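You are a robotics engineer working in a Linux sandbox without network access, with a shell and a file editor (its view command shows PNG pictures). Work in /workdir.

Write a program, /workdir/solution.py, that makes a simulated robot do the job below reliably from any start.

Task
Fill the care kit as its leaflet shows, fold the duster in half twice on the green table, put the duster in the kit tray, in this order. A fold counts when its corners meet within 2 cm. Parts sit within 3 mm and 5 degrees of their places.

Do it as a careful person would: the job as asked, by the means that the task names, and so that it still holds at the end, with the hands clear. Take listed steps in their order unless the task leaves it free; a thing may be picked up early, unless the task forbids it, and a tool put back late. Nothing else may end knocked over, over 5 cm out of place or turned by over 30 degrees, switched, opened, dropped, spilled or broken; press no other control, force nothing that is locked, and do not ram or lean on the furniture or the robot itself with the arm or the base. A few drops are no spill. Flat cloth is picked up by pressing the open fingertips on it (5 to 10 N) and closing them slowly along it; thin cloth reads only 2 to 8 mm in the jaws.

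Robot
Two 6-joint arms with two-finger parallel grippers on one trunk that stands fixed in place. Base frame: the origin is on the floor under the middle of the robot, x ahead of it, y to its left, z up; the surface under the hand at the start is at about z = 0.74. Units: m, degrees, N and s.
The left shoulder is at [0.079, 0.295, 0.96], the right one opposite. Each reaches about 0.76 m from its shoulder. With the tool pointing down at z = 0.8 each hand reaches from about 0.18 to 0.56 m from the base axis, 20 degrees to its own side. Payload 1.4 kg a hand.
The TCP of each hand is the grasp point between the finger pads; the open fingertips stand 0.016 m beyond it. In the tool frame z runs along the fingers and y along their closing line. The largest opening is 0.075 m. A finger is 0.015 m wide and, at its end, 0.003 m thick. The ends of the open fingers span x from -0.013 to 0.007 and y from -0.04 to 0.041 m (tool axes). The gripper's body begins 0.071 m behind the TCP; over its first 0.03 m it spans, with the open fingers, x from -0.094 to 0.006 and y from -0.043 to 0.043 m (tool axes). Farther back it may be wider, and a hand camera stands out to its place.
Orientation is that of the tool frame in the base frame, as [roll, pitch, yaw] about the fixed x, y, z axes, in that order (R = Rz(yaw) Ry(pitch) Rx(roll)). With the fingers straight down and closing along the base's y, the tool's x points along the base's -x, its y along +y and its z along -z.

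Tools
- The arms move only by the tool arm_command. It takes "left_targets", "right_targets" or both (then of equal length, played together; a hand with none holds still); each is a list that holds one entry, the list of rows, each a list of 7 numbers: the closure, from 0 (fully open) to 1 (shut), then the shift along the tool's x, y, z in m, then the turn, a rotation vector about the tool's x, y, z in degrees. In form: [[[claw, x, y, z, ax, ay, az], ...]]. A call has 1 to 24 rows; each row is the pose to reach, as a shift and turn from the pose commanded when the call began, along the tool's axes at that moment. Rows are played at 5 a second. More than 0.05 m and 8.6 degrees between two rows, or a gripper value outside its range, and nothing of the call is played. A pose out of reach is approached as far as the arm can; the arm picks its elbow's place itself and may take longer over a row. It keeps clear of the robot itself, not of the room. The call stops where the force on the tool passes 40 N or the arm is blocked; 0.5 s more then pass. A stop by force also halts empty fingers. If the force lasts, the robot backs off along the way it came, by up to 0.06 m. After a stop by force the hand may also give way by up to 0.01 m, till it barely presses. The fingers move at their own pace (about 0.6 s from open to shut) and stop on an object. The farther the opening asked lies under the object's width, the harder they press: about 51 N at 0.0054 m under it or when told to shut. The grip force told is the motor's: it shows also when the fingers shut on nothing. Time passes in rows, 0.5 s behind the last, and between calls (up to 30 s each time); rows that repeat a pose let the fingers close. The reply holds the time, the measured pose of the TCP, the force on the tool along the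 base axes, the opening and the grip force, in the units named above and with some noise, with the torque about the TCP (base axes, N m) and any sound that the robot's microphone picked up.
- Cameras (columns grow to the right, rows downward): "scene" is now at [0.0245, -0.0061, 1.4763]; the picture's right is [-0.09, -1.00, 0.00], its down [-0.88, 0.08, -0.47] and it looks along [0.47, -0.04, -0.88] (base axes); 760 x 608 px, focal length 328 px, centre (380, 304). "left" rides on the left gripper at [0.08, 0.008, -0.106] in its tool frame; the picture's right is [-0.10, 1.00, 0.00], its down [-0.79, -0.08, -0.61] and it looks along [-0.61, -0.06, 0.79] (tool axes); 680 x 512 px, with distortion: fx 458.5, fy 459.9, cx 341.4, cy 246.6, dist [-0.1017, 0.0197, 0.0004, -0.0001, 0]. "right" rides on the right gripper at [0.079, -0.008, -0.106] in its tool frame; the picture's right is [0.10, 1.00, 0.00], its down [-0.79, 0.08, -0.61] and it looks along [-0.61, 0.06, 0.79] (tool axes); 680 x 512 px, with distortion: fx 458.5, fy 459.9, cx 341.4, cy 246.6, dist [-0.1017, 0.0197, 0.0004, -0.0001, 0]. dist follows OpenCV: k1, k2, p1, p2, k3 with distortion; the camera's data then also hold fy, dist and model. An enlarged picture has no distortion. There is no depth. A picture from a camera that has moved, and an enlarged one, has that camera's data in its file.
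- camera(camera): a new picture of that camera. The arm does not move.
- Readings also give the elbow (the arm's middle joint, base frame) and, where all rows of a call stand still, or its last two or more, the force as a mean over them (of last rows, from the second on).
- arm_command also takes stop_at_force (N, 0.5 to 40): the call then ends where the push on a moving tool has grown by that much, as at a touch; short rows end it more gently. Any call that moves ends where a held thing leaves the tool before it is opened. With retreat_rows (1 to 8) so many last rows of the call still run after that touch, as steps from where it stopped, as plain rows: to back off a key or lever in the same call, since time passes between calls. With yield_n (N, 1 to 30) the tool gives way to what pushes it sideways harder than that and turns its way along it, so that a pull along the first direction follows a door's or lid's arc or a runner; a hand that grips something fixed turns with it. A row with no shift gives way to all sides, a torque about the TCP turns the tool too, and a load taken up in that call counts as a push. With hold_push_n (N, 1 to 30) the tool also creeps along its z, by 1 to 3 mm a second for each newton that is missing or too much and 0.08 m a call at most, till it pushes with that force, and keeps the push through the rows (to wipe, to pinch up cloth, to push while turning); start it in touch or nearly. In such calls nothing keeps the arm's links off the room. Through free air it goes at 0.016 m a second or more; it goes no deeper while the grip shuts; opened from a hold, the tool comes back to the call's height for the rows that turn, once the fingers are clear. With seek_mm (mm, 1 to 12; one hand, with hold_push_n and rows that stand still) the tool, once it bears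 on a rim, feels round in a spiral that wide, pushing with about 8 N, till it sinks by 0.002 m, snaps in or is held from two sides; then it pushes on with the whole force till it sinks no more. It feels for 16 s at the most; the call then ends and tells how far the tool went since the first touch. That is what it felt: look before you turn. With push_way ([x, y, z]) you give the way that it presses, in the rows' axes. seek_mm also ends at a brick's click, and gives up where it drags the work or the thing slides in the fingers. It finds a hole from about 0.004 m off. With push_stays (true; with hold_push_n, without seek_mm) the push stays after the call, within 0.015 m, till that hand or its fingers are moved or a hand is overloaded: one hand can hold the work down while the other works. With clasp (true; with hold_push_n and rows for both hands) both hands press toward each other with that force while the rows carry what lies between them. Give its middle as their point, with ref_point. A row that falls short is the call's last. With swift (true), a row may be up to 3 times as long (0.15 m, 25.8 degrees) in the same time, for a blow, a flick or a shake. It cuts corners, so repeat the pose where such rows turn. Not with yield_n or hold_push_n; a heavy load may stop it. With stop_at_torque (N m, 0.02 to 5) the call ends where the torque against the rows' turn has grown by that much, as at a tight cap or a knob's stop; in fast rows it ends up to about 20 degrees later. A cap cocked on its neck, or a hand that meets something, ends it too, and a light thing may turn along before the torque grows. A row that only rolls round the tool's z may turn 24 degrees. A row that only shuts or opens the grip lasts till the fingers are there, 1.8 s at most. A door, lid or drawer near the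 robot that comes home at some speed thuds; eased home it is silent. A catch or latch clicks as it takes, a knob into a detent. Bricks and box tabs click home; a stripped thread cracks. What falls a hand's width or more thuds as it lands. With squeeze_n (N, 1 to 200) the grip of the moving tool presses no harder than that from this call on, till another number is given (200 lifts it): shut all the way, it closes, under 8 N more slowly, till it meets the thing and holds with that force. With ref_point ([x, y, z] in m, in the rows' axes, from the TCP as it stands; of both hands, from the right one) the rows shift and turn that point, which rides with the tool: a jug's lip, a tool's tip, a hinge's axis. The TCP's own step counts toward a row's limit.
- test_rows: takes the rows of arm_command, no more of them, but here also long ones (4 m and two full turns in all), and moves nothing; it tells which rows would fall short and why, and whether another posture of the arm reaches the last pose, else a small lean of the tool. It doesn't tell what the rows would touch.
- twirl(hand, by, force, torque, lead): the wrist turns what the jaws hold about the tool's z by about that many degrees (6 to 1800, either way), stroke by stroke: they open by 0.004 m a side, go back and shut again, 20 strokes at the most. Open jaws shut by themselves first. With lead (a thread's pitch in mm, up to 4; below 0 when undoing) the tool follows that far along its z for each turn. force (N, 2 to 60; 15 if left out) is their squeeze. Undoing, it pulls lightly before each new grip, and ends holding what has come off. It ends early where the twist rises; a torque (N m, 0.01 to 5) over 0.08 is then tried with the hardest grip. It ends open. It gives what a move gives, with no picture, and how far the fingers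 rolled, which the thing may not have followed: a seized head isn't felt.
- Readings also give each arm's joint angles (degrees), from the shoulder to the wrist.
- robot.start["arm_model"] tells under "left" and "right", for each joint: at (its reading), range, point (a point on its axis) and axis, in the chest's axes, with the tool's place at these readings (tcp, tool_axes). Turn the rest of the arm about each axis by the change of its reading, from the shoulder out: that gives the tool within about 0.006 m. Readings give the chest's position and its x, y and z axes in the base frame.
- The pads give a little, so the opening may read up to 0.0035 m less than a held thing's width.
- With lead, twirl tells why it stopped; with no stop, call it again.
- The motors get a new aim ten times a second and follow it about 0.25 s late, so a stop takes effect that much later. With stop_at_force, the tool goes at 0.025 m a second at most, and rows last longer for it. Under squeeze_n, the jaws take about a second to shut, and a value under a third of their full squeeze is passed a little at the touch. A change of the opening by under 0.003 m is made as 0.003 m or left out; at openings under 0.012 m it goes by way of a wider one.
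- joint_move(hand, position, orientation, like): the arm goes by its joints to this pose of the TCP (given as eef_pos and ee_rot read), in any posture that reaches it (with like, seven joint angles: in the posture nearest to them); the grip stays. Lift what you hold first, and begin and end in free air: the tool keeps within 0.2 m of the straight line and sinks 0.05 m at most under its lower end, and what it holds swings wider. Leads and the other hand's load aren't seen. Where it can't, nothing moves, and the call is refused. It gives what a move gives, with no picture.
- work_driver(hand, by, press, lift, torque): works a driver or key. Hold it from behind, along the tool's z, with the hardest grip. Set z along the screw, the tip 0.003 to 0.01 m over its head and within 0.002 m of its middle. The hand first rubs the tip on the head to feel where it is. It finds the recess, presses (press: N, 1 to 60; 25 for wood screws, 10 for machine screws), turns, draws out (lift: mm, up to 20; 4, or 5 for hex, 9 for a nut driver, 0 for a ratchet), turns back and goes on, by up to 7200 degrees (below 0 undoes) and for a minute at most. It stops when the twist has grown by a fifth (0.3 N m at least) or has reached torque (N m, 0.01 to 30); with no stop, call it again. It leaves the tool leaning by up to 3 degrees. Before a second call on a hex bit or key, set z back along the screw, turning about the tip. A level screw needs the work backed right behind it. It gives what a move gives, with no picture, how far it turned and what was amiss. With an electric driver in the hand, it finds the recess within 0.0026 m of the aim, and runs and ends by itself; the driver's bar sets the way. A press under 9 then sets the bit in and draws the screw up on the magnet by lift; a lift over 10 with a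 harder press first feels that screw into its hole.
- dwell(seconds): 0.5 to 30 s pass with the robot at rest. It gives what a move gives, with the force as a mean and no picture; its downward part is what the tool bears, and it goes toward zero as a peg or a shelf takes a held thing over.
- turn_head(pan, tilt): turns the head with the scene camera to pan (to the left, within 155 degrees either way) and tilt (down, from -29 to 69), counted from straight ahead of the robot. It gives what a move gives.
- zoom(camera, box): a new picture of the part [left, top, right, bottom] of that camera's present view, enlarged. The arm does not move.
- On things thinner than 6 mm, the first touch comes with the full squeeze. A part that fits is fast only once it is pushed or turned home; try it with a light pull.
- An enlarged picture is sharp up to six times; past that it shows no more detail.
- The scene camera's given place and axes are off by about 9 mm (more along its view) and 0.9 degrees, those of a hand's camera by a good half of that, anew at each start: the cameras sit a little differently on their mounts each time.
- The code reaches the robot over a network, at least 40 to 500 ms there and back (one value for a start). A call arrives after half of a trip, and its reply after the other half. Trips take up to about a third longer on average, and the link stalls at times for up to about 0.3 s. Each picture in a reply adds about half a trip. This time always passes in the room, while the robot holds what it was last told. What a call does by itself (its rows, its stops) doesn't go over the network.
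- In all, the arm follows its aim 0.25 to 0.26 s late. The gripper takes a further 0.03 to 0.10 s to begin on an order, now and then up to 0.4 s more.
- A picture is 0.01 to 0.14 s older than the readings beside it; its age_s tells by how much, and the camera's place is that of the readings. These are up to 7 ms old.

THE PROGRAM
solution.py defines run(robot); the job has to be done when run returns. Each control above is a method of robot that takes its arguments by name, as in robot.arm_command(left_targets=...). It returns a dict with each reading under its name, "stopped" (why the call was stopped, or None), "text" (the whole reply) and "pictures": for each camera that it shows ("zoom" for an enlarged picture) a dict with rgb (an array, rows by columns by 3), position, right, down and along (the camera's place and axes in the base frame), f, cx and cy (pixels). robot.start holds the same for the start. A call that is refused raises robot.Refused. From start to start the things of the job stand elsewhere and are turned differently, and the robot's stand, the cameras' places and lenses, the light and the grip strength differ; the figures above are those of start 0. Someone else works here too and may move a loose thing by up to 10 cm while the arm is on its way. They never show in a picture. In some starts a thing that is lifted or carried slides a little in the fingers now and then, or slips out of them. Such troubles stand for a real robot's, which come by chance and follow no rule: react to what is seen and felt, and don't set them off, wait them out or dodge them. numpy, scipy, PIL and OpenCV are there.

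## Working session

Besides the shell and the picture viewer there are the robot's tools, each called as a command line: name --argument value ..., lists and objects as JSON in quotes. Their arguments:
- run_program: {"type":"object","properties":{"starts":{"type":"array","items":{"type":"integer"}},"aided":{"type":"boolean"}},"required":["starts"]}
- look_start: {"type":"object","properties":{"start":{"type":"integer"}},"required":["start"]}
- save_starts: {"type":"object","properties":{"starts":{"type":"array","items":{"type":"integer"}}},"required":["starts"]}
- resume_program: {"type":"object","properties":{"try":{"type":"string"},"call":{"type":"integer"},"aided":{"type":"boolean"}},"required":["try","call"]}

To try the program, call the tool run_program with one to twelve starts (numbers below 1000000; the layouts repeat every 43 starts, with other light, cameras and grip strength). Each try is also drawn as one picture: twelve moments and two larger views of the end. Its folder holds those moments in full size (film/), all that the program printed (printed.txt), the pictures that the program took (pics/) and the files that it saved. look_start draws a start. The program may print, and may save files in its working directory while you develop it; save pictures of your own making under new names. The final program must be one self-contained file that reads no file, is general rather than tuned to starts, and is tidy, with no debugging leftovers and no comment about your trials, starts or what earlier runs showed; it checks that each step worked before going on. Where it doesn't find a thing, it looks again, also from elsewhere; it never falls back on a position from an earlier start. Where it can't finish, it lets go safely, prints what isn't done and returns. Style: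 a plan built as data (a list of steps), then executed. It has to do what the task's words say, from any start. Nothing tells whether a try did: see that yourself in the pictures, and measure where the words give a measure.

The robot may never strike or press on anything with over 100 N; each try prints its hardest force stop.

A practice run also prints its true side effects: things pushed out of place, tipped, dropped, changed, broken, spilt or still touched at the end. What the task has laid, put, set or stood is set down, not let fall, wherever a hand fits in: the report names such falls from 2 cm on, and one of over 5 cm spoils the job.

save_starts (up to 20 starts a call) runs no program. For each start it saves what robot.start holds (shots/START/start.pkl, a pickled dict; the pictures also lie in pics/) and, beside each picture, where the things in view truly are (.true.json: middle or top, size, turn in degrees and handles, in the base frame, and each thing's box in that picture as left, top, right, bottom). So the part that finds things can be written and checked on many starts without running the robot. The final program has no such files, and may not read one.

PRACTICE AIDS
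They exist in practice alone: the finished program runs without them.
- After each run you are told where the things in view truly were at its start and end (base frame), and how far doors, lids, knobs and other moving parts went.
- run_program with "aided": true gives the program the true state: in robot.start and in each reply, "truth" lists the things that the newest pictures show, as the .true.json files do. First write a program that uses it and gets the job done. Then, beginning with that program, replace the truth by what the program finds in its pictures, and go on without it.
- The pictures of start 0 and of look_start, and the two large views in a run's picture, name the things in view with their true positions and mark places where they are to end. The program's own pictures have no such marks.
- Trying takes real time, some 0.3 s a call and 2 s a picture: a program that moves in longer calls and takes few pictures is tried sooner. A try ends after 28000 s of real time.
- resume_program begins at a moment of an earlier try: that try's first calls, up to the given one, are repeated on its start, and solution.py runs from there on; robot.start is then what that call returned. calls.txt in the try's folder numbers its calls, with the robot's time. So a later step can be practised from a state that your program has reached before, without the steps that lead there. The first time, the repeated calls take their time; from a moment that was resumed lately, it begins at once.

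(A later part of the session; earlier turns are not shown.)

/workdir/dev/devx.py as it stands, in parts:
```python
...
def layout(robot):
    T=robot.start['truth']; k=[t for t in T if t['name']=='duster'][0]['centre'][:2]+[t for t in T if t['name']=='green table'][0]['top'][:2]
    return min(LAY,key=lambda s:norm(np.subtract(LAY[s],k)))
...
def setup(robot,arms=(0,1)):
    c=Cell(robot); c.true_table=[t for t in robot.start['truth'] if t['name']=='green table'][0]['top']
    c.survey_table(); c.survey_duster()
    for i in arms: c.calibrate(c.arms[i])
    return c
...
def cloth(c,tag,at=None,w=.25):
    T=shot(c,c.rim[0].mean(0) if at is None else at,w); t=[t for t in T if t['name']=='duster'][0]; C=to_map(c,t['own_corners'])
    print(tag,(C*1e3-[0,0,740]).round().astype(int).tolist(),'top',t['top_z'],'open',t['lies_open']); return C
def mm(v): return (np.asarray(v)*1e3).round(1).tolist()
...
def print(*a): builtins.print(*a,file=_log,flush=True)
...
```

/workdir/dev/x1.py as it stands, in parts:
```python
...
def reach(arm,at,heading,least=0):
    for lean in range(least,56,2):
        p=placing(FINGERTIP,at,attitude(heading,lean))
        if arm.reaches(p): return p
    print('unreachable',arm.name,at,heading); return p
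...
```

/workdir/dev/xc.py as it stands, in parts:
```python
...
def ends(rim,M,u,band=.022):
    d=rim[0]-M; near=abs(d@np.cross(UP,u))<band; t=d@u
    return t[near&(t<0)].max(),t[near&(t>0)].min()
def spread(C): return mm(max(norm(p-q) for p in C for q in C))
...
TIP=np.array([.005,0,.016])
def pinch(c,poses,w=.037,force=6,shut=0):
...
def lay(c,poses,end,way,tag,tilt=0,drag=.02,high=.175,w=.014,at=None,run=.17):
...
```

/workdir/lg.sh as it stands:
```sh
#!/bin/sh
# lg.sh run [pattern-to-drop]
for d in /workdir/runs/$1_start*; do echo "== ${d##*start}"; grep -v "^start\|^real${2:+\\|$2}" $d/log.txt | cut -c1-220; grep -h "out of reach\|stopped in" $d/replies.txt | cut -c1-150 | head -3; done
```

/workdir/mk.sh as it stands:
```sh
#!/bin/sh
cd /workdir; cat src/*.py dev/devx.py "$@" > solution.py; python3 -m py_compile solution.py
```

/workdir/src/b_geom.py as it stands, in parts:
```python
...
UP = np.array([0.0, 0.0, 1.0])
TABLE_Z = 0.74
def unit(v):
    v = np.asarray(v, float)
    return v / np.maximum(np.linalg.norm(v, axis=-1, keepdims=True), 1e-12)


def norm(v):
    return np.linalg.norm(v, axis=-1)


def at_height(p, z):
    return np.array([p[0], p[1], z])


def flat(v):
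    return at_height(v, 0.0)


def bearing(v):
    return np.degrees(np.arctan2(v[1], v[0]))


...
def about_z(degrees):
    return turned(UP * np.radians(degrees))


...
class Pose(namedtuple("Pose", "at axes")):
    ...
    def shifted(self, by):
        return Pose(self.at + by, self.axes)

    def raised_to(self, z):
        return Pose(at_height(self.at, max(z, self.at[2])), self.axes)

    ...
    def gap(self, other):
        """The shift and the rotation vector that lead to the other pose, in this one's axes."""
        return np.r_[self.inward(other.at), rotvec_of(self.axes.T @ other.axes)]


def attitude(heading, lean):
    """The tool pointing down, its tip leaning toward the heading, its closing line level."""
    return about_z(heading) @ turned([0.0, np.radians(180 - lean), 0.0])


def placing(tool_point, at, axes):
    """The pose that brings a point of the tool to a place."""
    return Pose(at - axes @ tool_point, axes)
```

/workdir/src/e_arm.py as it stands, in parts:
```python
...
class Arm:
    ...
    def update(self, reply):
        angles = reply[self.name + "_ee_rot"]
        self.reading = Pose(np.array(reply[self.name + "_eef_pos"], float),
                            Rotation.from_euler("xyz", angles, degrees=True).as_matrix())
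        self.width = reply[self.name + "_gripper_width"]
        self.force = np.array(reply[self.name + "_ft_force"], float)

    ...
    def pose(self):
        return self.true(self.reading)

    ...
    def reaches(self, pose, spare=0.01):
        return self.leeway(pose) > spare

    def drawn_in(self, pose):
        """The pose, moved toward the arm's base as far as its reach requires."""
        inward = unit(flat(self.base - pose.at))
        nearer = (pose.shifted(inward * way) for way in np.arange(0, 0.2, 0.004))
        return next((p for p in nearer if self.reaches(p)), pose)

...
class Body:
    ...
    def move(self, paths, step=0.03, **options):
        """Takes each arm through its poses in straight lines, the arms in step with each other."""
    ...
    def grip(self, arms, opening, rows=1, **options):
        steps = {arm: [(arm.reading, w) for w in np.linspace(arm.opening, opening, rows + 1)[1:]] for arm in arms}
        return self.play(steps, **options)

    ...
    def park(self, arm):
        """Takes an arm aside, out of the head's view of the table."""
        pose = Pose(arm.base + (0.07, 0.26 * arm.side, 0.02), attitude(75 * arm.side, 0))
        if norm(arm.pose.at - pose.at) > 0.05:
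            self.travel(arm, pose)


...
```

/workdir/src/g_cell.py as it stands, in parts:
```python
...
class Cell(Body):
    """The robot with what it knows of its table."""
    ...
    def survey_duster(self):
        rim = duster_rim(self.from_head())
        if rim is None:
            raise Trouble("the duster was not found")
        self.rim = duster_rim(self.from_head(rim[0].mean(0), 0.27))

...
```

```bash
cd /workdir && ./lg.sh 017 "^square\|laid"
```

```text
== 0
 pressed [[-0.1, 0.1, -0.1], [0.3, 0.7, -2.4]] shut [[3.0, -0.6, 0.3], [0.8, 1.0, -2.5]] w [0.0018, 0.0018] [0.0018, 0.0018]
 leeway [15.2, 24.1]
 up [0.0018, 0.0018] None
f1 up [[217, 179, 30], [223, -144, 29], [226, -147, 28], [228, 162, 33]] top 0.93 open 0.1
fold1 [[273, 185, 1], [286, -139, 1], [291, -140, 1], [287, 179, 1]] top 0.756 open 0.53
GAPS [-14.1, 5.8] [-5.0, 0.9]
 pressed [[0.7, -0.1, -2.1]] shut [[1.7, 2.1, -2.0]] w [0.0022] [0.0022]
pinched [[261, 164, 1], [262, -107, 1], [267, -111, 1], [277, 163, 1]] top 0.772 open 0.47
 gath [53.1, 45.1]
 leeway [10.1]
 up [0.0022] None
f2 up [[176, 17, 51], [204, -18, 41], [203, -16, 37], [198, 18, 40]] top 0.935 open 0.11
fold2 [[217, -10, 1], [237, -76, 1], [210, -32, 4], [223, -24, 1]] top 0.777 open 0.23
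SPREAD 69.6 [[-4.9, 25.7, -0.8], [15.2, -41.0, -0.8], [-11.6, 3.6, 2.2], [1.3, 11.8, -0.8]]
 pressed [[25.4, -31.9, 108.0]] shut [[25.1, -32.3, 106.8]] w [0.0335] [0.0]
 leeway [12.2]
 up [0.0] None
carry up [[217, -10, 1], [237, -76, 1], [210, -32, 4], [223, -24, 1]] top 0.777 open 0.23
tray [[217, -10, 1], [237, -76, 1], [210, -32, 4], [223, -24, 1]] top 0.777 open 0.23
SPREAD 69.6 [[-4.9, 25.7, -0.8], [15.2, -41.0, -0.8], [-11.6, 3.6, 2.2], [1.3, 11.8, -0.8]]
right hand out of reach, approached as far as the arm can: row 14 (row 14: the arm would meet the robot's body; short by 0.015 m and 1.0 degrees)
right hand out of reach, approached as far as the arm can: row 1 (row 1: the arm would meet the robot's body; short by 0.009 m and 0.0 degrees)
right hand out of reach, approached as far as the arm can: row 1 (row 1: the arm would meet the robot's body; short by 0.01 m and 0.0 degrees)
== 20
 pressed [[0.5, -0.1, -0.2], [-0.1, -0.3, -0.8]] shut [[2.7, 0.3, -0.2], [0.7, 0.5, -0.9]] w [0.0017, 0.0017] [0.0017, 0.0017]
 leeway [22.4, 18.2]
 up [0.0017, 0.0017] None
f1 up [[223, 157, 29], [237, -164, 27], [251, -170, 27], [233, 139, 32]] top 0.928 open 0.1
fold1 [[267, 159, 1], [286, -164, 1], [291, -166, 1], [280, 150, 1]] top 0.755 open 0.52
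GAPS [-13.0, 9.1] [-5.0, 2.0]
 pressed [[0.7, 0.3, -1.1]] shut [[1.2, 1.8, -1.1]] w [0.0025] [0.0025]
pinched [[253, 133, 1], [275, -138, 1], [289, -160, 1], [279, 147, 1]] top 0.758 open 0.5
 gath [51.8, 9.0]
 leeway [10.1]
 up [0.0021] None
f2 up [[213, -9, 17], [205, -36, 26], [290, -163, 1], [280, 148, 1]] top 0.925 open 0.24
fold2 [[232, -25, 1], [239, -62, 1], [294, -169, 1], [322, 144, 13]] top 0.8 open 0.29
SPREAD 314.4 [[-40.2, 2.7, -3.0], [-32.4, -34.4, -3.0], [22.1, -140.6, -3.0], [50.5, 172.3, 9.0]]
 pressed [[1.7, -0.5, 3.2]] shut [[2.2, 0.8, 3.6]] w [0.0059] [0.0059]
 leeway [26.0]
 up [0.0017] stopped in row 5 (right hand): the held thing left the tool; the commanded pose is now the measured one
carry up [[232, -25, 1], [239, -62, 1], [294, -156, 0], [322, 144, 13]] top 0.8 open 0.29
tray [[232, -25, 1], [239, -62, 1], [294, -156, 0], [322, 144, 13]] top 0.8 open 0.29
SPREAD 301.5 [[-40.3, -0.6, -2.8], [-32.4, -37.6, -2.8], [22.2, -130.8, -3.8], [50.5, 169.0, 9.2]]
stopped in row 3 (right hand): the force on the tool passed its limit at 46 N (the readings are from after the stop); the commanded pose is now the me
stopped in row 5 (right hand): the held thing left the tool; the commanded pose is now the measured one
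== 26
 pressed [[-0.7, 0.9, -1.7], [0.6, 0.2, -0.3]] shut [[1.5, -0.5, -1.5], [0.2, 0.4, 0.1]] w [0.0018, 0.0018] [0.0018, 0.0018]
 leeway [-28.0, -11.6]
 up [0.0018, 0.0018] None
f1 up [[478, 170, 63], [461, -151, 26], [479, -161, 26], [509, 152, 49]] top 0.927 open 0.14
fold1 [[373, 174, 1], [435, -144, 1], [441, -158, 2], [414, 164, 1]] top 0.766 open 0.5
GAPS [-41.1, 10.6] [-6.1, 13.9]
 pressed [[-0.2, 0.5, 0.7]] shut [[1.0, 1.4, 1.1]] w [0.006] [0.002]
pinched [[371, 173, 1], [433, -142, 1], [438, -156, 2], [411, 164, 1]] top 0.767 open 0.49
 gath [3.0, 2.0]
 leeway [10.4]
 up [0.002] None
f2 up [[371, 173, 1], [433, -142, 1], [438, -156, 2], [411, 164, 1]] top 0.767 open 0.5
fold2 [[371, 173, 1], [433, -142, 1], [438, -156, 2], [411, 164, 1]] top 0.767 open 0.5
SPREAD 336.0 [[-42.0, 163.6, -0.3], [19.4, -151.8, -0.3], [24.5, -165.7, 0.7], [-1.9, 154.0, -0.3]]
 pressed [[-0.4, 0.2, 0.6]] shut [[0.2, -0.9, 0.5]] w [0.0078] [0.0078]
 leeway [31.1]
 up [0.0076] None
carry up [[299, -24, 1], [453, -220, 1], [420, -252, 80], [410, -76, 1]] top 0.897 open 0.36
tray [[301, -81, 1], [429, -217, 27], [408, -329, 17], [412, -131, 1]] top 0.78 open 0.43
SPREAD 270.3 [[-86.7, 108.3, -10.5], [41.8, -27.3, 15.5], [20.0, -139.5, 5.5], [24.9, 58.5, -10.5]]
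right hand out of reach, approached as far as the arm can: row 22 (row 22: the arm would meet the robot's body; short by 0.007 m and 0.0 degrees)
right hand out of reach, approached as far as the arm can: row 1 (row 1: the arm would meet the robot's body; short by 0.004 m and 0.0 degrees)
stopped in row 9 (right hand): the held thing left the tool; the commanded pose is now the measured one
== 27
 pressed [[0.2, 0.1, -0.7], [-0.3, -0.3, -1.7]] shut [[4.3, -0.3, -0.4], [1.6, 0.3, -1.4]] w [0.0017, 0.0017] [0.0017, 0.0017]
 leeway [-36.2, -65.1]
 up [0.0017, 0.0017] None
f1 up [[497, 172, 25], [514, -149, 17], [521, -152, 17], [510, 152, 28]] top 0.924 open 0.09
fold1 [[446, 136, 53], [482, -146, 1], [485, -149, 2], [464, 134, 19]] top 0.793 open 0.49
GAPS [-18.0, 1.6] [-3.1, 2.9]
 pressed [[-0.2, -0.2, -0.9]] shut [[0.3, 0.8, -0.9]] w [0.0017] [0.0017]
pinched [[451, 139, 47], [486, -140, 1], [498, -126, 1], [469, 137, 12]] top 0.787 open 0.48
 gath [3.1, 18.3]
 leeway [-61.3]
 up [0.0017] None
f2 up [[452, 140, 44], [482, -143, 7], [442, 67, 34], [445, 96, 6]] top 0.918 open 0.29
fold2 [[458, 144, 24], [483, -165, 2], [463, 19, 2], [467, 50, 2]] top 0.777 open 0.35
SPREAD 310.3 [[-9.7, 131.8, 16.5], [15.2, -176.7, -5.5], [-4.9, 6.9, -5.5], [-0.6, 38.0, -5.5]]
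 pressed [[0.0, -0.9, 0.3]] shut [[1.5, 2.2, 0.3]] w [0.0022] [0.0022]
 leeway [15.6]
 up [0.0022] None
carry up [[384, -124, 1], [447, -364, 53], [435, -262, 33], [401, -206, 2]] top 0.902 open 0.24
tray [[381, -173, 1], [432, -400, 6], [434, -303, 7], [408, -249, 40]] top 0.783 open 0.34
SPREAD 232.6 [[-32.9, 108.3, -12.5], [18.1, -118.6, -7.5], [20.0, -21.6, -6.5], [-5.2, 31.9, 26.5]]
right hand out of reach, approached as far as the arm can: row 12 (row 12: joint 4 at its end (1 is at the shoulder); short by 0.021 m and 0.0 degrees
right hand out of reach, approached as far as the arm can: row 14 (row 14: joint 4 at its end (1 is at the shoulder); short by 0.007 m and 0.0 degrees
== 7
 pressed [[-0.6, 0.4, -1.2], [-0.9, 0.7, -1.2]] shut [[1.8, -0.3, -1.0], [0.9, 1.3, -1.1]] w [0.0017, 0.0017] [0.0017, 0.0017]
 leeway [-45.0, -23.2]
 up [0.0017, 0.0017] None
f1 up [[218, 157, 27], [229, -166, 27], [232, -170, 26], [231, 141, 31]] top 0.927 open 0.09
fold1 [[279, 162, 2], [230, -159, 1], [232, -161, 1], [289, 153, 1]] top 0.755 open 0.53
GAPS [-10.2, 8.8] [-2.0, 2.0]
 pressed [[-0.1, -0.6, -0.8]] shut [[0.4, 2.3, -0.5]] w [0.0072] [0.0072]
pinched [[270, 148, 1], [217, -123, 1], [217, -127, 1], [282, 143, 1]] top 0.776 open 0.47
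 gath [48.6, 42.0]
 leeway [-58.5]
 up [0.007] None
f2 up [[286, 130, 16], [316, 104, 20], [316, 124, 13], [293, 127, 14]] top 0.921 open 0.12
fold2 [[240, 43, 1], [278, 15, 1], [300, 36, 1], [261, 44, 1]] top 0.801 open 0.24
SPREAD 60.5 [[-29.9, 8.7, 0.0], [8.6, -19.6, 0.0], [30.2, 1.8, 0.0], [-8.9, 9.1, 0.0]]
 pressed [[0.5, -0.0, 2.1]] shut [[0.6, -1.8, 0.5]] w [0.0042] [0.0042]
 leeway [29.5]
 up [0.004] None
carry up [[311, -209, 29], [308, -172, 4], [313, -166, 2], [320, -199, 25]] top 0.897 open 0.16
tray [[303, -259, 7], [313, -216, 27], [316, -216, 27], [316, -248, 8]] top 0.78 open 0.28
SPREAD 48.6 [[-9.4, -23.7, -10.2], [0.9, 18.5, 9.8], [3.9, 18.6, 9.8], [4.5, -13.4, -9.2]]
right hand out of reach, approached as far as the arm can: row 14 (row 14: joint 4 at its end (1 is at the shoulder); short by 0.018 m and 0.0 degrees
== 8
 pressed [[0.1, 0.4, -0.7], [0.2, 0.9, -1.4]] shut [[1.9, -0.4, -0.5], [-0.5, 0.3, -1.4]] w [0.0018, 0.0018] [0.0018, 0.0018]
 leeway [-15.1, -27.7]
 up [0.0018, 0.0018] None
f1 up [[464, 169, 27], [462, -154, 30], [481, -158, 32], [465, 163, 35]] top 0.931 open 0.08
fold1 [[419, 170, 1], [418, -154, 1], [418, -158, 2], [411, 166, 2]] top 0.756 open 0.52
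GAPS [8.0, 4.0] [0.0, 4.0]
 pressed [[-0.8, -0.9, -1.5]] shut [[0.1, -0.7, 0.2]] w [0.0198] [0.0024]
pinched [[442, 144, 1], [434, -129, 1], [436, -129, 2], [436, 141, 2]] top 0.779 open 0.47
 gath [51.1, 54.1]
 leeway [-58.4]
 up [0.0024] None
f2 up [[456, 54, 50], [428, 62, 38], [444, 57, 50], [445, 77, 51]] top 0.941 open 0.12
fold2 [[478, 6, 1], [426, 3, 1], [452, -27, 1], [466, 7, 2]] top 0.784 open 0.25
SPREAD 52.1 [[22.5, 8.6, -0.2], [-29.5, 5.9, -0.2], [-3.6, -24.2, -0.2], [10.6, 9.7, 0.8]]
 pressed [[0.4, -0.3, -0.6]] shut [[-0.3, -0.6, -0.5]] w [0.0018] [0.0018]
 leeway [15.5]
 up [0.0018] None
carry up [[479, -141, 1], [444, -166, 2], [473, -174, 6], [420, -172, 27]] top 0.9 open 0.16
tray [[479, -194, 6], [454, -192, 6], [471, -211, 6], [412, -221, 8]] top 0.782 open 0.28
SPREAD 72.3 [[25.1, 10.4, -0.5], [0.1, 12.5, -0.5], [17.0, -6.6, -0.5], [-42.1, -16.3, 1.5]]
left hand out of reach, approached as far as the arm can: row 2 (row 2: the arm would meet the robot's body; short by 0.005 m and 0.0 degrees)
stopped in row 5 (right hand): the held thing left the tool; the commanded pose is now the measured one
right hand out of reach, approached as far as the arm can: row 15 (row 15: joint 4 at its end (1 is at the shoulder); short by 0.011 m and 0.0 degrees
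```

```bash
cd /workdir && python3 -c "import mujoco" 2>&1 | tail -1; tail -3 runs/017_start0/calls.txt | cut -c1-200; grep -c "^#" runs/017_start0/replies.txt
cat >> dev/xc.py <<'E'
def checkpoint(c,name):
    r=c.robot; c.robot=None; d={k:v for k,v in c.__dict__.items() if k not in('left','right','arms','head')}
    d['arms']=[{k:v for k,v in a.__dict__.items() if k!='reading'} for a in c.arms]; d['head']={k:v for k,v in c.head.__dict__.items() if k not in('rgb','smooth','tones')}
    pickle.dump(d,open(name+'.pkl','wb')); c.robot=r; print('CHECKPOINT',name,r.n)
def restore(robot,d):
    c=Cell(robot); arms,head=d.pop('arms'),d.pop('head'); d.pop('robot'); c.__dict__.update(d)
    for a,s in zip(c.arms,arms): a.__dict__.update(s)
    c.head=object.__new__(View); c.head.__dict__.update(head); return c
def lean_for(a,at,hd,least=0,most=50):
    return next((l for l in range(least,most,2) if a.reaches(placing(TIP,at,attitude(hd,l)),.012)),None)
def carry_line(c,track,leans=None):
    """track: list of (middle, angle); hands keep their places on the line"""
def turned_fold(c,w=.037,inset=.03,force=6,z=.008,ys=.0):
    C=cloth(c,'start'); mid={c.left:(C[0]+C[3])/2,c.right:(C[1]+C[2])/2}; ey=unit(flat(mid[c.left]-mid[c.right])); M=at_height(C.mean(0),TABLE_Z)
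    far=c.left if M[1]>0 else c.right; hd=bearing(ey*far.side)
    at={a:at_height(mid[a]-a.side*ey*inset,TABLE_Z) for a in c.arms}; half=norm(at[c.left]-at[c.right])/2
    pinch(c,{a:placing(TIP,at[a],attitude(hd,lean_for(a,at[a],hd,0 if a is far else 4))) for a in c.arms},w,force)
    x=max(.40,c.table[0]-.308+.175); y=max(-.08,c.table[1]-.148+.05); way=np.array([0,-1.,0])
    end=np.array([x,y,TABLE_Z+z]); top=end-way*.19+UP*(.175-z)
    track=[(M+UP*.03,hd),(M+UP*.175,hd)]+[((M+UP*.175)*(1-k)+top*k,hd*(1-k)) for k in(.33,.66,1)]+[(end-way*.02+UP*.006,0),(end,0)]
    P={}
    for a in c.arms:
        pts=[m+about_z(h)[:,0]*half*(1 if a is far else -1) for m,h in track]; L=[lean_for(a,p,h) for p,(m,h) in zip(pts,track)]; print(' leans',a.name,L)
        P[a]=[placing(TIP,p,attitude(h,l or 0)) for p,(m,h),l in zip(pts,track,L)]
    c.move({a:Q[:5] for a,Q in P.items()},step=.02); print(' up',[a.width for a in P],c.stopped); cloth(c,'f1 up')
    c.move({a:Q[5:] for a,Q in P.items()},step=.012); cloth(c,'f1 laid')
    c.grip(c.arms,.014,3)
    c.move({a:[a.drawn_in(a.pose.shifted(UP*d+way*e)) for d,e in((.01,.006),(.045,.01))] for a in c.arms},step=.008)
    for a in(c.right,c.left) if far is c.left else(c.left,c.right): c.park(a)
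    C=cloth(c,'fold1'); print('GAPS',mm(C[0]-C[3])[:2],mm(C[1]-C[2])[:2]); return C
def second_fold(c,C,w,force,lean=28,inset=.02,shut=0,sign=1):
    ends_=(C[0]+C[3])/2,(C[1]+C[2])/2; ex=unit(flat(ends_[0]-ends_[1])); ex*=np.sign(ex[0]); ey=np.cross(UP,ex)
    c.survey_duster(); M=at_height(C.mean(0),TABLE_Z)-ey*.08; t0,t1=ends(c.rim,M,ey); print('strip',mm([t0,t1]),mm(M))
    P={c.left:placing(TIP,M+ey*(t1-inset-.004),attitude(bearing(-ey),lean)),c.right:placing(TIP,M+ey*(t0+inset),attitude(bearing(ey),lean))}
    pinch(c,P,w,force,shut); D=cloth(c,'pinched'); print(' gath',mm([abs((C[0]-C[1])@ex)-abs((D[0]-D[1])@ex),abs((C[3]-C[2])@ex)-abs((D[3]-D[2])@ex)]))
    lay(c,P,np.array([(.44 if sign>0 else .3)-M[0],0,.012]),ex*sign,'f2',w=.02)
    C=cloth(c,'fold2'); print('SPREAD',spread(C),mm((C-C.mean(0))[:,:2])); return C
E
cat > dev/x7.py <<'E'
def experiment(robot):
    s=layout(robot); c=setup(robot)
    w,f={0:(.04,10),7:(.045,7),8:(.075,7),19:(.05,10),20:(.075,12),26:(.042,14)}[s]
    C=turned_fold(c); checkpoint(c,'fold1')
    second_fold(c,C,w,f); checkpoint(c,'fold2')
E
./mk.sh dev/xc.py dev/x7.py
```

```text
106 185.5 s arm_command
107 188.9 s arm_command
108 188.9 s zoom
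108
```

run_program --starts '[0,7,8,19,20,26]' --aided true

```text
start 0: the program ran to its end; ended at 150 s after 94 calls; force stops 0; side effects: none; picture: runs/018_start0/film.png
truly, at the start (base frame, m): polish tin middle [0.356, 0.335, 0.755], turned 120.0 degrees; oil bottle middle [0.445, 0.283, 0.779], turned 68.0 degrees; buffing brush middle [0.637, 0.288, 0.759], turned 42.0 degrees; filler stick middle [0.701, 0.227, 0.765], turned -64.0 degrees; filler stick middle [0.264, 0.264, 0.765], turned -78.0 degrees; duster middle [0.423, 0.032, 0.74], its own corners [[0.253, 0.196, 0.741], [0.262, -0.128, 0.741], [0.585, -0.125, 0.741], [0.576, 0.198, 0.741]], 100% lying open; green table top [0.535, -0.02, 0.74], turned -90.0 degrees; kit tray top [0.389, -0.286, 0.745], turned -90.0 degrees; kit tray middle [0.43, -0.286, 0.753], turned -90.0 degrees
truly, at the end (base frame, m): polish tin middle [0.356, 0.335, 0.755], turned 120.0 degrees; oil bottle middle [0.445, 0.283, 0.779], turned 68.0 degrees; buffing brush middle [0.637, 0.288, 0.759], turned 42.0 degrees; filler stick middle [0.701, 0.227, 0.765], turned -64.0 degrees; filler stick middle [0.264, 0.264, 0.765], turned -78.0 degrees; duster middle [0.402, -0.034, 0.741], its own corners [[0.578, 0.033, 0.741], [0.255, 0.056, 0.741], [0.242, 0.042, 0.741], [0.563, 0.029, 0.741]], 53% lying open; green table top [0.535, -0.02, 0.74], turned -90.0 degrees; kit tray top [0.389, -0.286, 0.745], turned -90.0 degrees

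start 7: the program ran to its end; ended at 182 s after 107 calls; force stops 0; side effects: none; picture: runs/018_start7/film.png
truly, at the start (base frame, m): polish tin middle [0.378, 0.229, 0.755], turned -151.0 degrees; oil bottle middle [0.523, 0.293, 0.779], turned -14.0 degrees; buffing brush middle [0.482, 0.182, 0.759], turned 55.0 degrees; filler stick middle [0.337, 0.336, 0.765], turned -87.0 degrees; filler stick middle [0.419, 0.32, 0.765], turned 170.0 degrees; duster middle [0.445, -0.034, 0.74], its own corners [[0.276, 0.131, 0.741], [0.283, -0.193, 0.741], [0.606, -0.191, 0.741], [0.599, 0.131, 0.741]], 100% lying open; green table top [0.535, -0.07, 0.74], turned -90.0 degrees; kit tray top [0.389, -0.336, 0.745], turned -90.0 degrees; kit tray middle [0.43, -0.336, 0.753], turned -90.0 degrees
truly, at the end (base frame, m): polish tin middle [0.378, 0.229, 0.755], turned -151.0 degrees; oil bottle middle [0.523, 0.293, 0.779], turned -14.0 degrees; buffing brush middle [0.482, 0.182, 0.759], turned 55.0 degrees; filler stick middle [0.337, 0.336, 0.765], turned -87.0 degrees; filler stick middle [0.419, 0.32, 0.765], turned 170.0 degrees; duster middle [0.406, -0.066, 0.747], its own corners [[0.246, -0.006, 0.741], [0.492, -0.122, 0.74], [0.572, -0.068, 0.741], [0.265, 0.016, 0.741]], 36% lying open; green table top [0.535, -0.07, 0.74], turned -90.0 degrees; kit tray top [0.389, -0.336, 0.745], turned -90.0 degrees

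start 8: the program ran to its end; ended at 163 s after 91 calls; force stops 0; side effects: duster is still touched; picture: runs/018_start8/film.png
truly, at the start (base frame, m): polish tin middle [0.301, 0.248, 0.755], turned 179.0 degrees; oil bottle middle [0.621, 0.328, 0.779], turned 78.0 degrees; buffing brush middle [0.386, 0.275, 0.759], turned 40.0 degrees; filler stick middle [0.478, 0.333, 0.765], turned -32.0 degrees; filler stick middle [0.456, 0.285, 0.765], turned -167.0 degrees; duster middle [0.434, 0.024, 0.74], its own corners [[0.269, 0.193, 0.741], [0.268, -0.131, 0.741], [0.591, -0.137, 0.741], [0.592, 0.186, 0.741]], 100% lying open; green table top [0.535, -0.02, 0.74], turned -90.0 degrees; kit tray top [0.389, -0.286, 0.745], turned -90.0 degrees; kit tray middle [0.43, -0.286, 0.753], turned -90.0 degrees
truly, at the end (base frame, m): polish tin middle [0.301, 0.248, 0.755], turned 179.0 degrees; buffing brush middle [0.386, 0.275, 0.759], turned 40.0 degrees; filler stick middle [0.478, 0.333, 0.765], turned -32.0 degrees; filler stick middle [0.456, 0.285, 0.765], turned -167.0 degrees; duster middle [0.397, -0.01, 0.741], its own corners [[0.565, 0.074, 0.741], [0.241, 0.066, 0.741], [0.232, 0.045, 0.741], [0.553, 0.067, 0.741]], 52% lying open; green table top [0.535, -0.02, 0.74], turned -90.0 degrees; kit tray top [0.389, -0.286, 0.745], turned -90.0 degrees; kit tray middle [0.43, -0.286, 0.753], turned -90.0 degrees; care kit leaflet middle [0.736, -0.244, 0.873], turned -90.0 degrees

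start 19: the program ran to its end; ended at 131 s after 72 calls; force stops 0; side effects: none; picture: runs/018_start19/film.png
truly, at the start (base frame, m): polish tin middle [0.33, 0.312, 0.755], turned -82.0 degrees; oil bottle middle [0.571, 0.192, 0.779], turned 120.0 degrees; buffing brush middle [0.492, 0.277, 0.759], turned 141.0 degrees; filler stick middle [0.364, 0.219, 0.765], turned -19.0 degrees; filler stick middle [0.619, 0.13, 0.765], turned -34.0 degrees; duster middle [0.426, -0.011, 0.74], its own corners [[0.24, 0.135, 0.741], [0.28, -0.186, 0.741], [0.602, -0.151, 0.741], [0.561, 0.169, 0.741]], 100% lying open; green table top [0.535, -0.07, 0.74], turned -90.0 degrees; kit tray top [0.389, -0.336, 0.745], turned -90.0 degrees; kit tray middle [0.43, -0.336, 0.753], turned -90.0 degrees
truly, at the end (base frame, m): polish tin middle [0.33, 0.312, 0.755], turned -82.0 degrees; oil bottle middle [0.571, 0.192, 0.779], turned 120.0 degrees; buffing brush middle [0.492, 0.277, 0.759], turned 141.0 degrees; filler stick middle [0.619, 0.13, 0.765], turned -34.0 degrees; duster middle [0.408, -0.042, 0.749], its own corners [[0.269, 0.066, 0.741], [0.504, -0.119, 0.741], [0.509, -0.119, 0.741], [0.305, 0.059, 0.741]], 35% lying open; green table top [0.535, -0.07, 0.74], turned -90.0 degrees; kit tray top [0.389, -0.336, 0.745], turned -90.0 degrees; kit tray middle [0.43, -0.336, 0.753], turned -90.0 degrees; care kit leaflet middle [0.709, -0.288, 0.873], turned -91.0 degrees

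start 20: the program ran to its end; ended at 184 s after 91 calls; force stops 0; side effects: none; picture: runs/018_start20/film.png
truly, at the start (base frame, m): polish tin middle [0.699, 0.158, 0.755], turned 107.0 degrees; oil bottle middle [0.356, 0.321, 0.779], turned -22.0 degrees; buffing brush middle [0.277, 0.382, 0.759], turned -9.0 degrees; filler stick middle [0.501, 0.25, 0.765], turned -168.0 degrees; filler stick middle [0.353, 0.246, 0.765], turned -26.0 degrees; duster middle [0.42, 0.011, 0.74], its own corners [[0.242, 0.168, 0.741], [0.265, -0.155, 0.741], [0.587, -0.139, 0.741], [0.565, 0.183, 0.741]], 100% lying open; green table top [0.535, -0.02, 0.74], turned -90.0 degrees; kit tray top [0.389, -0.286, 0.745], turned -90.0 degrees; kit tray middle [0.43, -0.286, 0.753], turned -90.0 degrees
truly, at the end (base frame, m): polish tin middle [0.699, 0.158, 0.755], turned 107.0 degrees; oil bottle middle [0.356, 0.321, 0.779], turned -22.0 degrees; buffing brush middle [0.277, 0.382, 0.759], turned -9.0 degrees; filler stick middle [0.501, 0.25, 0.765], turned -168.0 degrees; filler stick middle [0.353, 0.246, 0.765], turned -26.0 degrees; duster middle [0.404, -0.02, 0.743], its own corners [[0.588, 0.011, 0.741], [0.272, 0.07, 0.741], [0.247, 0.069, 0.741], [0.567, 0.039, 0.741]], 51% lying open; green table top [0.535, -0.02, 0.74], turned -90.0 degrees; kit tray top [0.389, -0.286, 0.745], turned -90.0 degrees; kit tray middle [0.43, -0.286, 0.753], turned -90.0 degrees

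start 26: the program ran to its end; ended at 148 s after 72 calls; force stops 0; side effects: none; picture: runs/018_start26/film.png
truly, at the start (base frame, m): polish tin middle [0.307, 0.231, 0.755], turned -177.0 degrees; oil bottle middle [0.482, 0.204, 0.779], turned -85.0 degrees; buffing brush middle [0.605, 0.262, 0.759], turned 98.0 degrees; filler stick middle [0.368, 0.268, 0.765], turned -46.0 degrees; filler stick middle [0.535, 0.211, 0.765], turned -162.0 degrees; duster middle [0.427, -0.013, 0.74], its own corners [[0.267, 0.161, 0.741], [0.256, -0.162, 0.741], [0.579, -0.18, 0.741], [0.59, 0.143, 0.741]], 100% lying open; green table top [0.535, -0.07, 0.74], turned -90.0 degrees; kit tray top [0.389, -0.336, 0.745], turned -90.0 degrees; kit tray middle [0.43, -0.336, 0.753], turned -90.0 degrees
truly, at the end (base frame, m): buffing brush middle [0.605, 0.262, 0.759], turned 98.0 degrees; duster middle [0.405, -0.046, 0.745], its own corners [[0.236, 0.008, 0.741], [0.494, -0.093, 0.741], [0.52, -0.088, 0.741], [0.278, 0.072, 0.741]], 40% lying open; green table top [0.535, -0.07, 0.74], turned -90.0 degrees; kit tray top [0.389, -0.336, 0.745], turned -90.0 degrees; care kit leaflet middle [0.733, -0.242, 0.873], turned -85.0 degrees; kit tray middle [0.43, -0.336, 0.753], turned -90.0 degrees
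```

```bash
cd /workdir && ./lg.sh 018 "^square\|laid"
```

```text
== 0
 pressed [[-0.2, -0.6, -0.7], [0.3, 0.8, -3.0]] shut [[3.3, -3.7, -0.6], [0.4, -0.4, -3.3]] w [0.002, 0.0018] [0.002, 0.0018]
 leans left [0, None, None, 30, 26, 36, 40]
 leans right [0, 20, 10, 10, 32, 0, 0]
 up [0.002, 0.002] stopped in row 2 (left hand): the arm was blocked (arm near the other arm); the commanded pose is now the measured one
f1 up [[561, 167, 43], [273, 35, 32], [273, 17, 32], [546, 158, 35]] top 0.933 open 0.12
fold1 [[575, 43, 1], [252, 60, 1], [239, 46, 1], [560, 39, 1]] top 0.761 open 0.53
GAPS [14.9, 4.3] [12.8, 14.2]
CHECKPOINT fold1 70
strip [-13.1, 87.2] [403.5, -33.0, 740.0]
 pressed [[94.5, -96.7, 73.7], [-146.9, -66.6, 54.1]] shut [[109.3, -101.5, 27.7], [-156.0, -66.1, 17.8]] w [0.0, 0.0] [0.0, 0.0]
pinched [[575, 43, 1], [252, 60, 1], [239, 46, 1], [560, 39, 1]] top 0.758 open 0.53
 gath [0.0, 0.0]
 leeway [44.3, 59.0]
 up [0.0, 0.0] None
f2 up [[575, 43, 1], [252, 60, 1], [239, 46, 1], [560, 39, 1]] top 0.758 open 0.53
fold2 [[575, 43, 1], [252, 60, 1], [239, 46, 1], [560, 39, 1]] top 0.758 open 0.53
SPREAD 336.1 [[168.6, -4.1], [-154.8, 13.3], [-167.5, -0.9], [153.7, -8.4]]
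CHECKPOINT fold2 94
left hand out of reach, approached as far as the arm can: row 2 (row 2: the arm would meet the other arm; short by 0.005 m and 3.0 degrees)
right hand out of reach, approached as far as the arm can: row 2 (row 2: the arm would meet the other arm; short by 0.009 m and 4.0 degrees)
stopped in row 2 (left hand): the arm was blocked (arm near the other arm); the commanded pose is now the measured one
== 19
 pressed [[1.2, -0.6, -1.6], [-0.4, 0.7, -1.8]] shut [[2.2, 1.4, -1.8], [1.9, 3.7, -1.4]] w [0.0018, 0.0018] [0.0018, 0.0018]
 leans left [0, 18, 8, 6, 8, 0, 0]
 leans right [0, None, None, None, None, 16, 14]
 up [0.0018, 0.0018] None
f1 up [[326, 163, 26], [485, -118, 25], [487, -118, 25], [356, 146, 32]] top 0.93 open 0.11
fold1 [[273, 62, 1], [508, -123, 1], [513, -123, 1], [309, 55, 1]] top 0.773 open 0.35
GAPS [-36.0, 7.0] [-5.0, 0.0]
CHECKPOINT fold1 70
M=at_height(C.mean(0),TABLE_Z)-ey*.08; t0,t1=ends(c.rim,M,ey); print('strip',mm([t0,t1]),mm(M))
                                                                    ~~~~^^^^^^^^^^^^
  File "solution.py", line 779, in ends
    return t[near&(t<0)].max(),t[near&(t>0)].min()
           ~~~~~~~~~~~~~~~~~^^
    return umr_maximum(a, axis, None, out, keepdims, initial, where)
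ValueError: zero-size array to reduction operation maximum which has no identity

right hand out of reach, approached as far as the arm can: row 14 (row 14: joint 4 at its end (1 is at the shoulder); short by 0.006 m and 2.0 degrees
right hand out of reach, approached as far as the arm can: row 1 (row 1: joint 4 at its end (1 is at the shoulder); short by 0.018 m and 5.0 degrees)
left hand out of reach, approached as far as the arm can: row 3 (row 3: the arm would meet the other arm; short by 0.004 m and 0.0 degrees)
== 20
 pressed [[0.3, -0.7, -0.5], [-0.7, -0.2, -1.9]] shut [[0.6, -3.3, -0.4], [0.6, -1.4, -1.6]] w [0.0019, 0.0019] [0.0019, 0.0019]
 leans left [0, None, None, 26, 22, 30, 34]
 leans right [0, 28, 10, 12, 36, 0, 0]
 up [0.0019, 0.0019] None
f1 up [[571, 128, 49], [272, 69, 35], [270, 55, 33], [553, 125, 41]] top 0.939 open 0.12
fold1 [[583, 35, 1], [262, 60, 15], [252, 48, 5], [566, 29, 1]] top 0.76 open 0.52
GAPS [17.0, 5.9] [10.1, 12.0]
CHECKPOINT fold1 69
strip [-6.0, 86.9] [409.9, -37.0, 740.0]
 pressed [[116.9, -99.5, 65.1], [-151.1, -60.8, 51.7]] shut [[148.7, -108.4, 0.0], [-169.5, -55.4, -1.5]] w [0.0038, 0.0021] [0.0038, 0.0021]
pinched [[597, 11, 1], [277, 54, 2], [253, 57, 1], [574, 22, 1]] top 0.758 open 0.51
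 gath [-0.2, -8.0]
 leeway [49.8, 55.9]
 up [0.0015, 0.0021] None
f2 up [[581, -6, 17], [272, 59, 2], [246, 59, 1], [566, 26, 1]] top 0.792 open 0.46
fold2 [[587, 0, 1], [271, 60, 1], [246, 59, 1], [566, 28, 1]] top 0.765 open 0.51
SPREAD 345.9 [[169.3, -37.0], [-146.4, 23.4], [-171.4, 22.5], [148.5, -8.9]]
CHECKPOINT fold2 91
right hand out of reach, approached as far as the arm can: row 4 (row 4: the arm would meet the other arm; short by 0.012 m and 4.0 degrees)
right hand out of reach, approached as far as the arm can: row 2 (row 2: the arm would meet the other arm; short by 0.004 m and 0.0 degrees)
right hand out of reach, approached as far as the arm can: row 1 (row 1: the arm would meet the other arm; short by 0.036 m and 0.0 degrees)
== 26
 pressed [[-0.8, 1.4, -1.9], [-0.1, 0.6, -1.3]] shut [[2.1, 1.1, -2.0], [2.3, 3.3, -1.2]] w [0.0016, 0.0016] [0.0016, 0.0016]
 leans left [0, 38, 12, 10, 10, 0, 0]
 leans right [0, None, None, None, None, 14, 12]
 up [0.0016, 0.0018] None
f1 up [[305, 174, 77], [487, -88, 24], [502, -94, 26], [341, 153, 36]] top 0.93 open 0.16
fold1 [[240, 4, 1], [499, -94, 1], [525, -89, 1], [281, 68, 1]] top 0.768 open 0.4
GAPS [-41.3, -64.4] [-25.9, -5.3]
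CHECKPOINT fold1 70
M=at_height(C.mean(0),TABLE_Z)-ey*.08; t0,t1=ends(c.rim,M,ey); print('strip',mm([t0,t1]),mm(M))
                                                                    ~~~~^^^^^^^^^^^^
  File "solution.py", line 779, in ends
    return t[near&(t<0)].max(),t[near&(t>0)].min()
           ~~~~~~~~~~~~~~~~~^^
    return umr_maximum(a, axis, None, out, keepdims, initial, where)
ValueError: zero-size array to reduction operation maximum which has no identity

right hand out of reach, approached as far as the arm can: row 18 (row 18: joint 4 at its end (1 is at the shoulder); short by 0.01 m and 3.0 degrees)
right hand out of reach, approached as far as the arm can: row 1 (row 1: joint 4 at its end (1 is at the shoulder); short by 0.024 m and 7.0 degrees)
left hand out of reach, approached as far as the arm can: row 5 (row 5: the arm would meet the other arm; short by 0.006 m and 0.0 degrees)
== 7
 pressed [[-0.5, -0.8, -2.1], [0.3, 0.4, -1.9]] shut [[1.4, 0.1, -1.8], [2.4, 3.4, -1.6]] w [0.0013, 0.0017] [0.0013, 0.0017]
 leans left [2, 38, 16, 12, 14, 0, 0]
 leans right [0, None, None, None, None, 12, 10]
 up [0.0013, 0.0017] None
f1 up [[340, 177, 59], [492, -104, 19], [505, -105, 20], [371, 167, 46]] top 0.93 open 0.14
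fold1 [[256, 40, 1], [498, -109, 0], [575, -50, 1], [270, 40, 2]] top 0.778 open 0.36
GAPS [-14.0, -0.2] [-77.0, -59.3]
CHECKPOINT fold1 70
strip [-1.8, 0.2] [367.7, -93.3, 740.0]
 pressed [[-87.6, 458.7, 162.1], [4.4, 2.3, 6.2]] shut [[-87.4, 458.0, 153.7], [8.9, 8.0, 0.6]] w [0.0348, 0.0336] [0.0, 0.0034]
pinched [[251, 8, 1], [493, -110, 0], [574, -59, 1], [267, 22, 1]] top 0.781 open 0.34
 gath [12.9, 1.9]
 leeway [-20.6, 61.5]
 up [0.0, 0.0021] None
f2 up [[243, 2, 1], [490, -110, 0], [568, -57, 1], [261, 23, 1]] top 0.772 open 0.36
fold2 [[243, 1, 1], [491, -110, 0], [570, -55, 1], [262, 24, 1]] top 0.769 open 0.36
SPREAD 331.8 [[-148.4, 36.5], [99.5, -75.3], [178.6, -20.0], [-129.8, 58.8]]
CHECKPOINT fold2 107
right hand out of reach, approached as far as the arm can: row 16 (row 16: joint 4 at its end (1 is at the shoulder); short by 0.004 m and 1.0 degrees
right hand out of reach, approached as far as the arm can: row 1 (row 1: joint 4 at its end (1 is at the shoulder); short by 0.02 m and 6.0 degrees)
left hand out of reach, approached as far as the arm can: row 11 (row 11: joint 6 at its end (1 is at the shoulder); short by 0.005 m and 1.0 degrees)
== 8
 pressed [[0.3, -0.6, -0.3], [0.0, 0.1, -1.4]] shut [[1.8, -2.7, -0.0], [0.7, -1.3, -1.5]] w [0.0018, 0.0018] [0.0018, 0.0018]
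 leans left [0, None, None, 28, 24, 32, 36]
 leans right [0, 34, 14, 16, 40, 0, 0]
 up [0.0018, 0.0018] None
f1 up [[565, 130, 52], [273, 82, 42], [273, 68, 39], [547, 131, 41]] top 0.944 open 0.15
fold1 [[568, 60, 1], [246, 68, 1], [237, 49, 1], [555, 54, 1]] top 0.756 open 0.52
GAPS [13.0, 6.9] [9.1, 19.0]
CHECKPOINT fold1 69
strip [-24.8, 80.5] [401.2, -22.1, 740.0]
 pressed [[129.8, -107.0, 72.9], [-137.1, -58.8, 63.4]] shut [[156.9, -107.4, 1.0], [-159.8, -58.6, -0.5]] w [0.0, 0.0] [0.0, 0.0]
pinched [[568, 60, 1], [246, 68, 1], [236, 49, 1], [555, 54, 1]] top 0.755 open 0.52
 gath [0.0, -1.0]
 leeway [48.3, 43.9]
 up [0.0, 0.0] stopped in row 1 (left hand): the arm was blocked (hand on something outside); the commanded pose is now the measured one
f2 up [[565, 62, 1], [244, 67, 1], [235, 49, 1], [552, 56, 1]] top 0.755 open 0.51
fold2 [[562, 65, 1], [238, 58, 1], [229, 37, 1], [550, 58, 1]] top 0.755 open 0.52
SPREAD 334.3 [[167.3, 10.1], [-156.7, 3.8], [-165.8, -17.1], [155.3, 3.2]]
CHECKPOINT fold2 91
left hand out of reach, approached as far as the arm can: row 4 (row 4: the arm would meet the other arm; short by 0.004 m and 4.0 degrees)
right hand out of reach, approached as far as the arm can: row 4 (row 4: the arm would meet the other arm; short by 0.008 m and 3.0 degrees)
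right hand out of reach, approached as far as the arm can: row 3 (row 3: the arm would meet the other arm; short by 0.003 m and 0.0 degrees)
```

```bash
cd /workdir
cat > dev/x8.py <<'E'
import re
def probe(c,tag,f,seps,w):
    T={}
    for k,a in enumerate(c.arms):
        rows=[f(seps[0])[k].raised_to(.86)]+[f(s)[k] for s in seps]
        T[a.name+'_targets']=[[[float(1-w/.075),*g[:3].tolist(),*np.degrees(g[3:]).tolist()] for g in(a.reading.gap(p) for p in rows)]]
    try: t=c.robot.test_rows(**T)['text']
    except Exception as e: t=str(e)
    m=re.findall(r'rows? (\d+)',t); first=min([int(v) for v in m if int(v)>1] or [99])
    print(tag,'w',w,'first bad sep',round(seps[first-2],3) if first-2<len(seps) else None,'|',t[:170].replace('\n',' ') if tag.endswith('*') or 'other arm' not in t else '')
def experiment(robot):
    c=Cell(robot); c.park(c.left); c.park(c.right); Z=.75
    P=lambda x,y,h,l:placing(TIP,np.array([x,y,Z]),attitude(h,l))
    S=np.arange(.24,.04,-.01)
    for l in(10,20,28,36):
        for w in(.037,.075): probe(c,f'facing lean {l}'+'*'*(l==10),lambda s:(P(.42,s/2,-90,l),P(.42,-s/2,90,l)),S,w)
    S=np.arange(.20,.04,-.01)
    for lf in(6,24):
        for ln in(10,20,30):
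            for hn in(0,-20,20):
                probe(c,f'T far right lean {lf} near lean {ln} hd {hn}',lambda s:(P(.35,-.04,hn,ln),P(.35+s,-.04,90,lf)),S[3:],.037)
    S=np.arange(.30,.08,-.01)
    for ln in(0,15,30):
        for lf in(16,30): probe(c,f'tandem near {ln} far {lf}',lambda s:(P(.52,.08,0,lf),P(.52-s,.08,0,ln)),S,.037)
    S=np.arange(.20,.02,-.01)
    for l in(10,20,30): probe(c,f'offset facing lean {l}',lambda s:(P(.48-s,-.02,-90,l),P(.48,-.02,90,l)),S,.037)
    for l in(10,20,30): probe(c,f'V45 lean {l}',lambda s:(P(.48-s,-.02,-45,l),P(.48,-.02,120,l)),S,.037)
E
./mk.sh dev/xc.py dev/x8.py
```

```text
(no output)
```

run_program --starts '[0]' --aided true

```text
start 0: the program ran to its end; ended at 10 s after 40 calls; force stops 0; side effects: none; picture: runs/019_start0/film.png
truly, at the start (base frame, m): polish tin middle [0.356, 0.335, 0.755], turned 120.0 degrees; oil bottle middle [0.445, 0.283, 0.779], turned 68.0 degrees; buffing brush middle [0.637, 0.288, 0.759], turned 42.0 degrees; filler stick middle [0.701, 0.227, 0.765], turned -64.0 degrees; filler stick middle [0.264, 0.264, 0.765], turned -78.0 degrees; duster middle [0.423, 0.032, 0.74], its own corners [[0.253, 0.196, 0.741], [0.262, -0.128, 0.741], [0.585, -0.125, 0.741], [0.576, 0.198, 0.741]], 100% lying open; green table top [0.535, -0.02, 0.74], turned -90.0 degrees; kit tray top [0.389, -0.286, 0.745], turned -90.0 degrees; kit tray middle [0.43, -0.286, 0.753], turned -90.0 degrees
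truly, at the end (base frame, m): polish tin middle [0.356, 0.335, 0.755], turned 120.0 degrees; oil bottle middle [0.445, 0.283, 0.779], turned 68.0 degrees; buffing brush middle [0.637, 0.288, 0.759], turned 42.0 degrees; filler stick middle [0.701, 0.227, 0.765], turned -64.0 degrees; filler stick middle [0.264, 0.264, 0.765], turned -78.0 degrees; duster middle [0.423, 0.032, 0.74], its own corners [[0.253, 0.196, 0.741], [0.262, -0.128, 0.741], [0.585, -0.125, 0.741], [0.576, 0.198, 0.741]], 100% lying open; green table top [0.535, -0.02, 0.74], turned -90.0 degrees; kit tray top [0.389, -0.286, 0.745], turned -90.0 degrees
```

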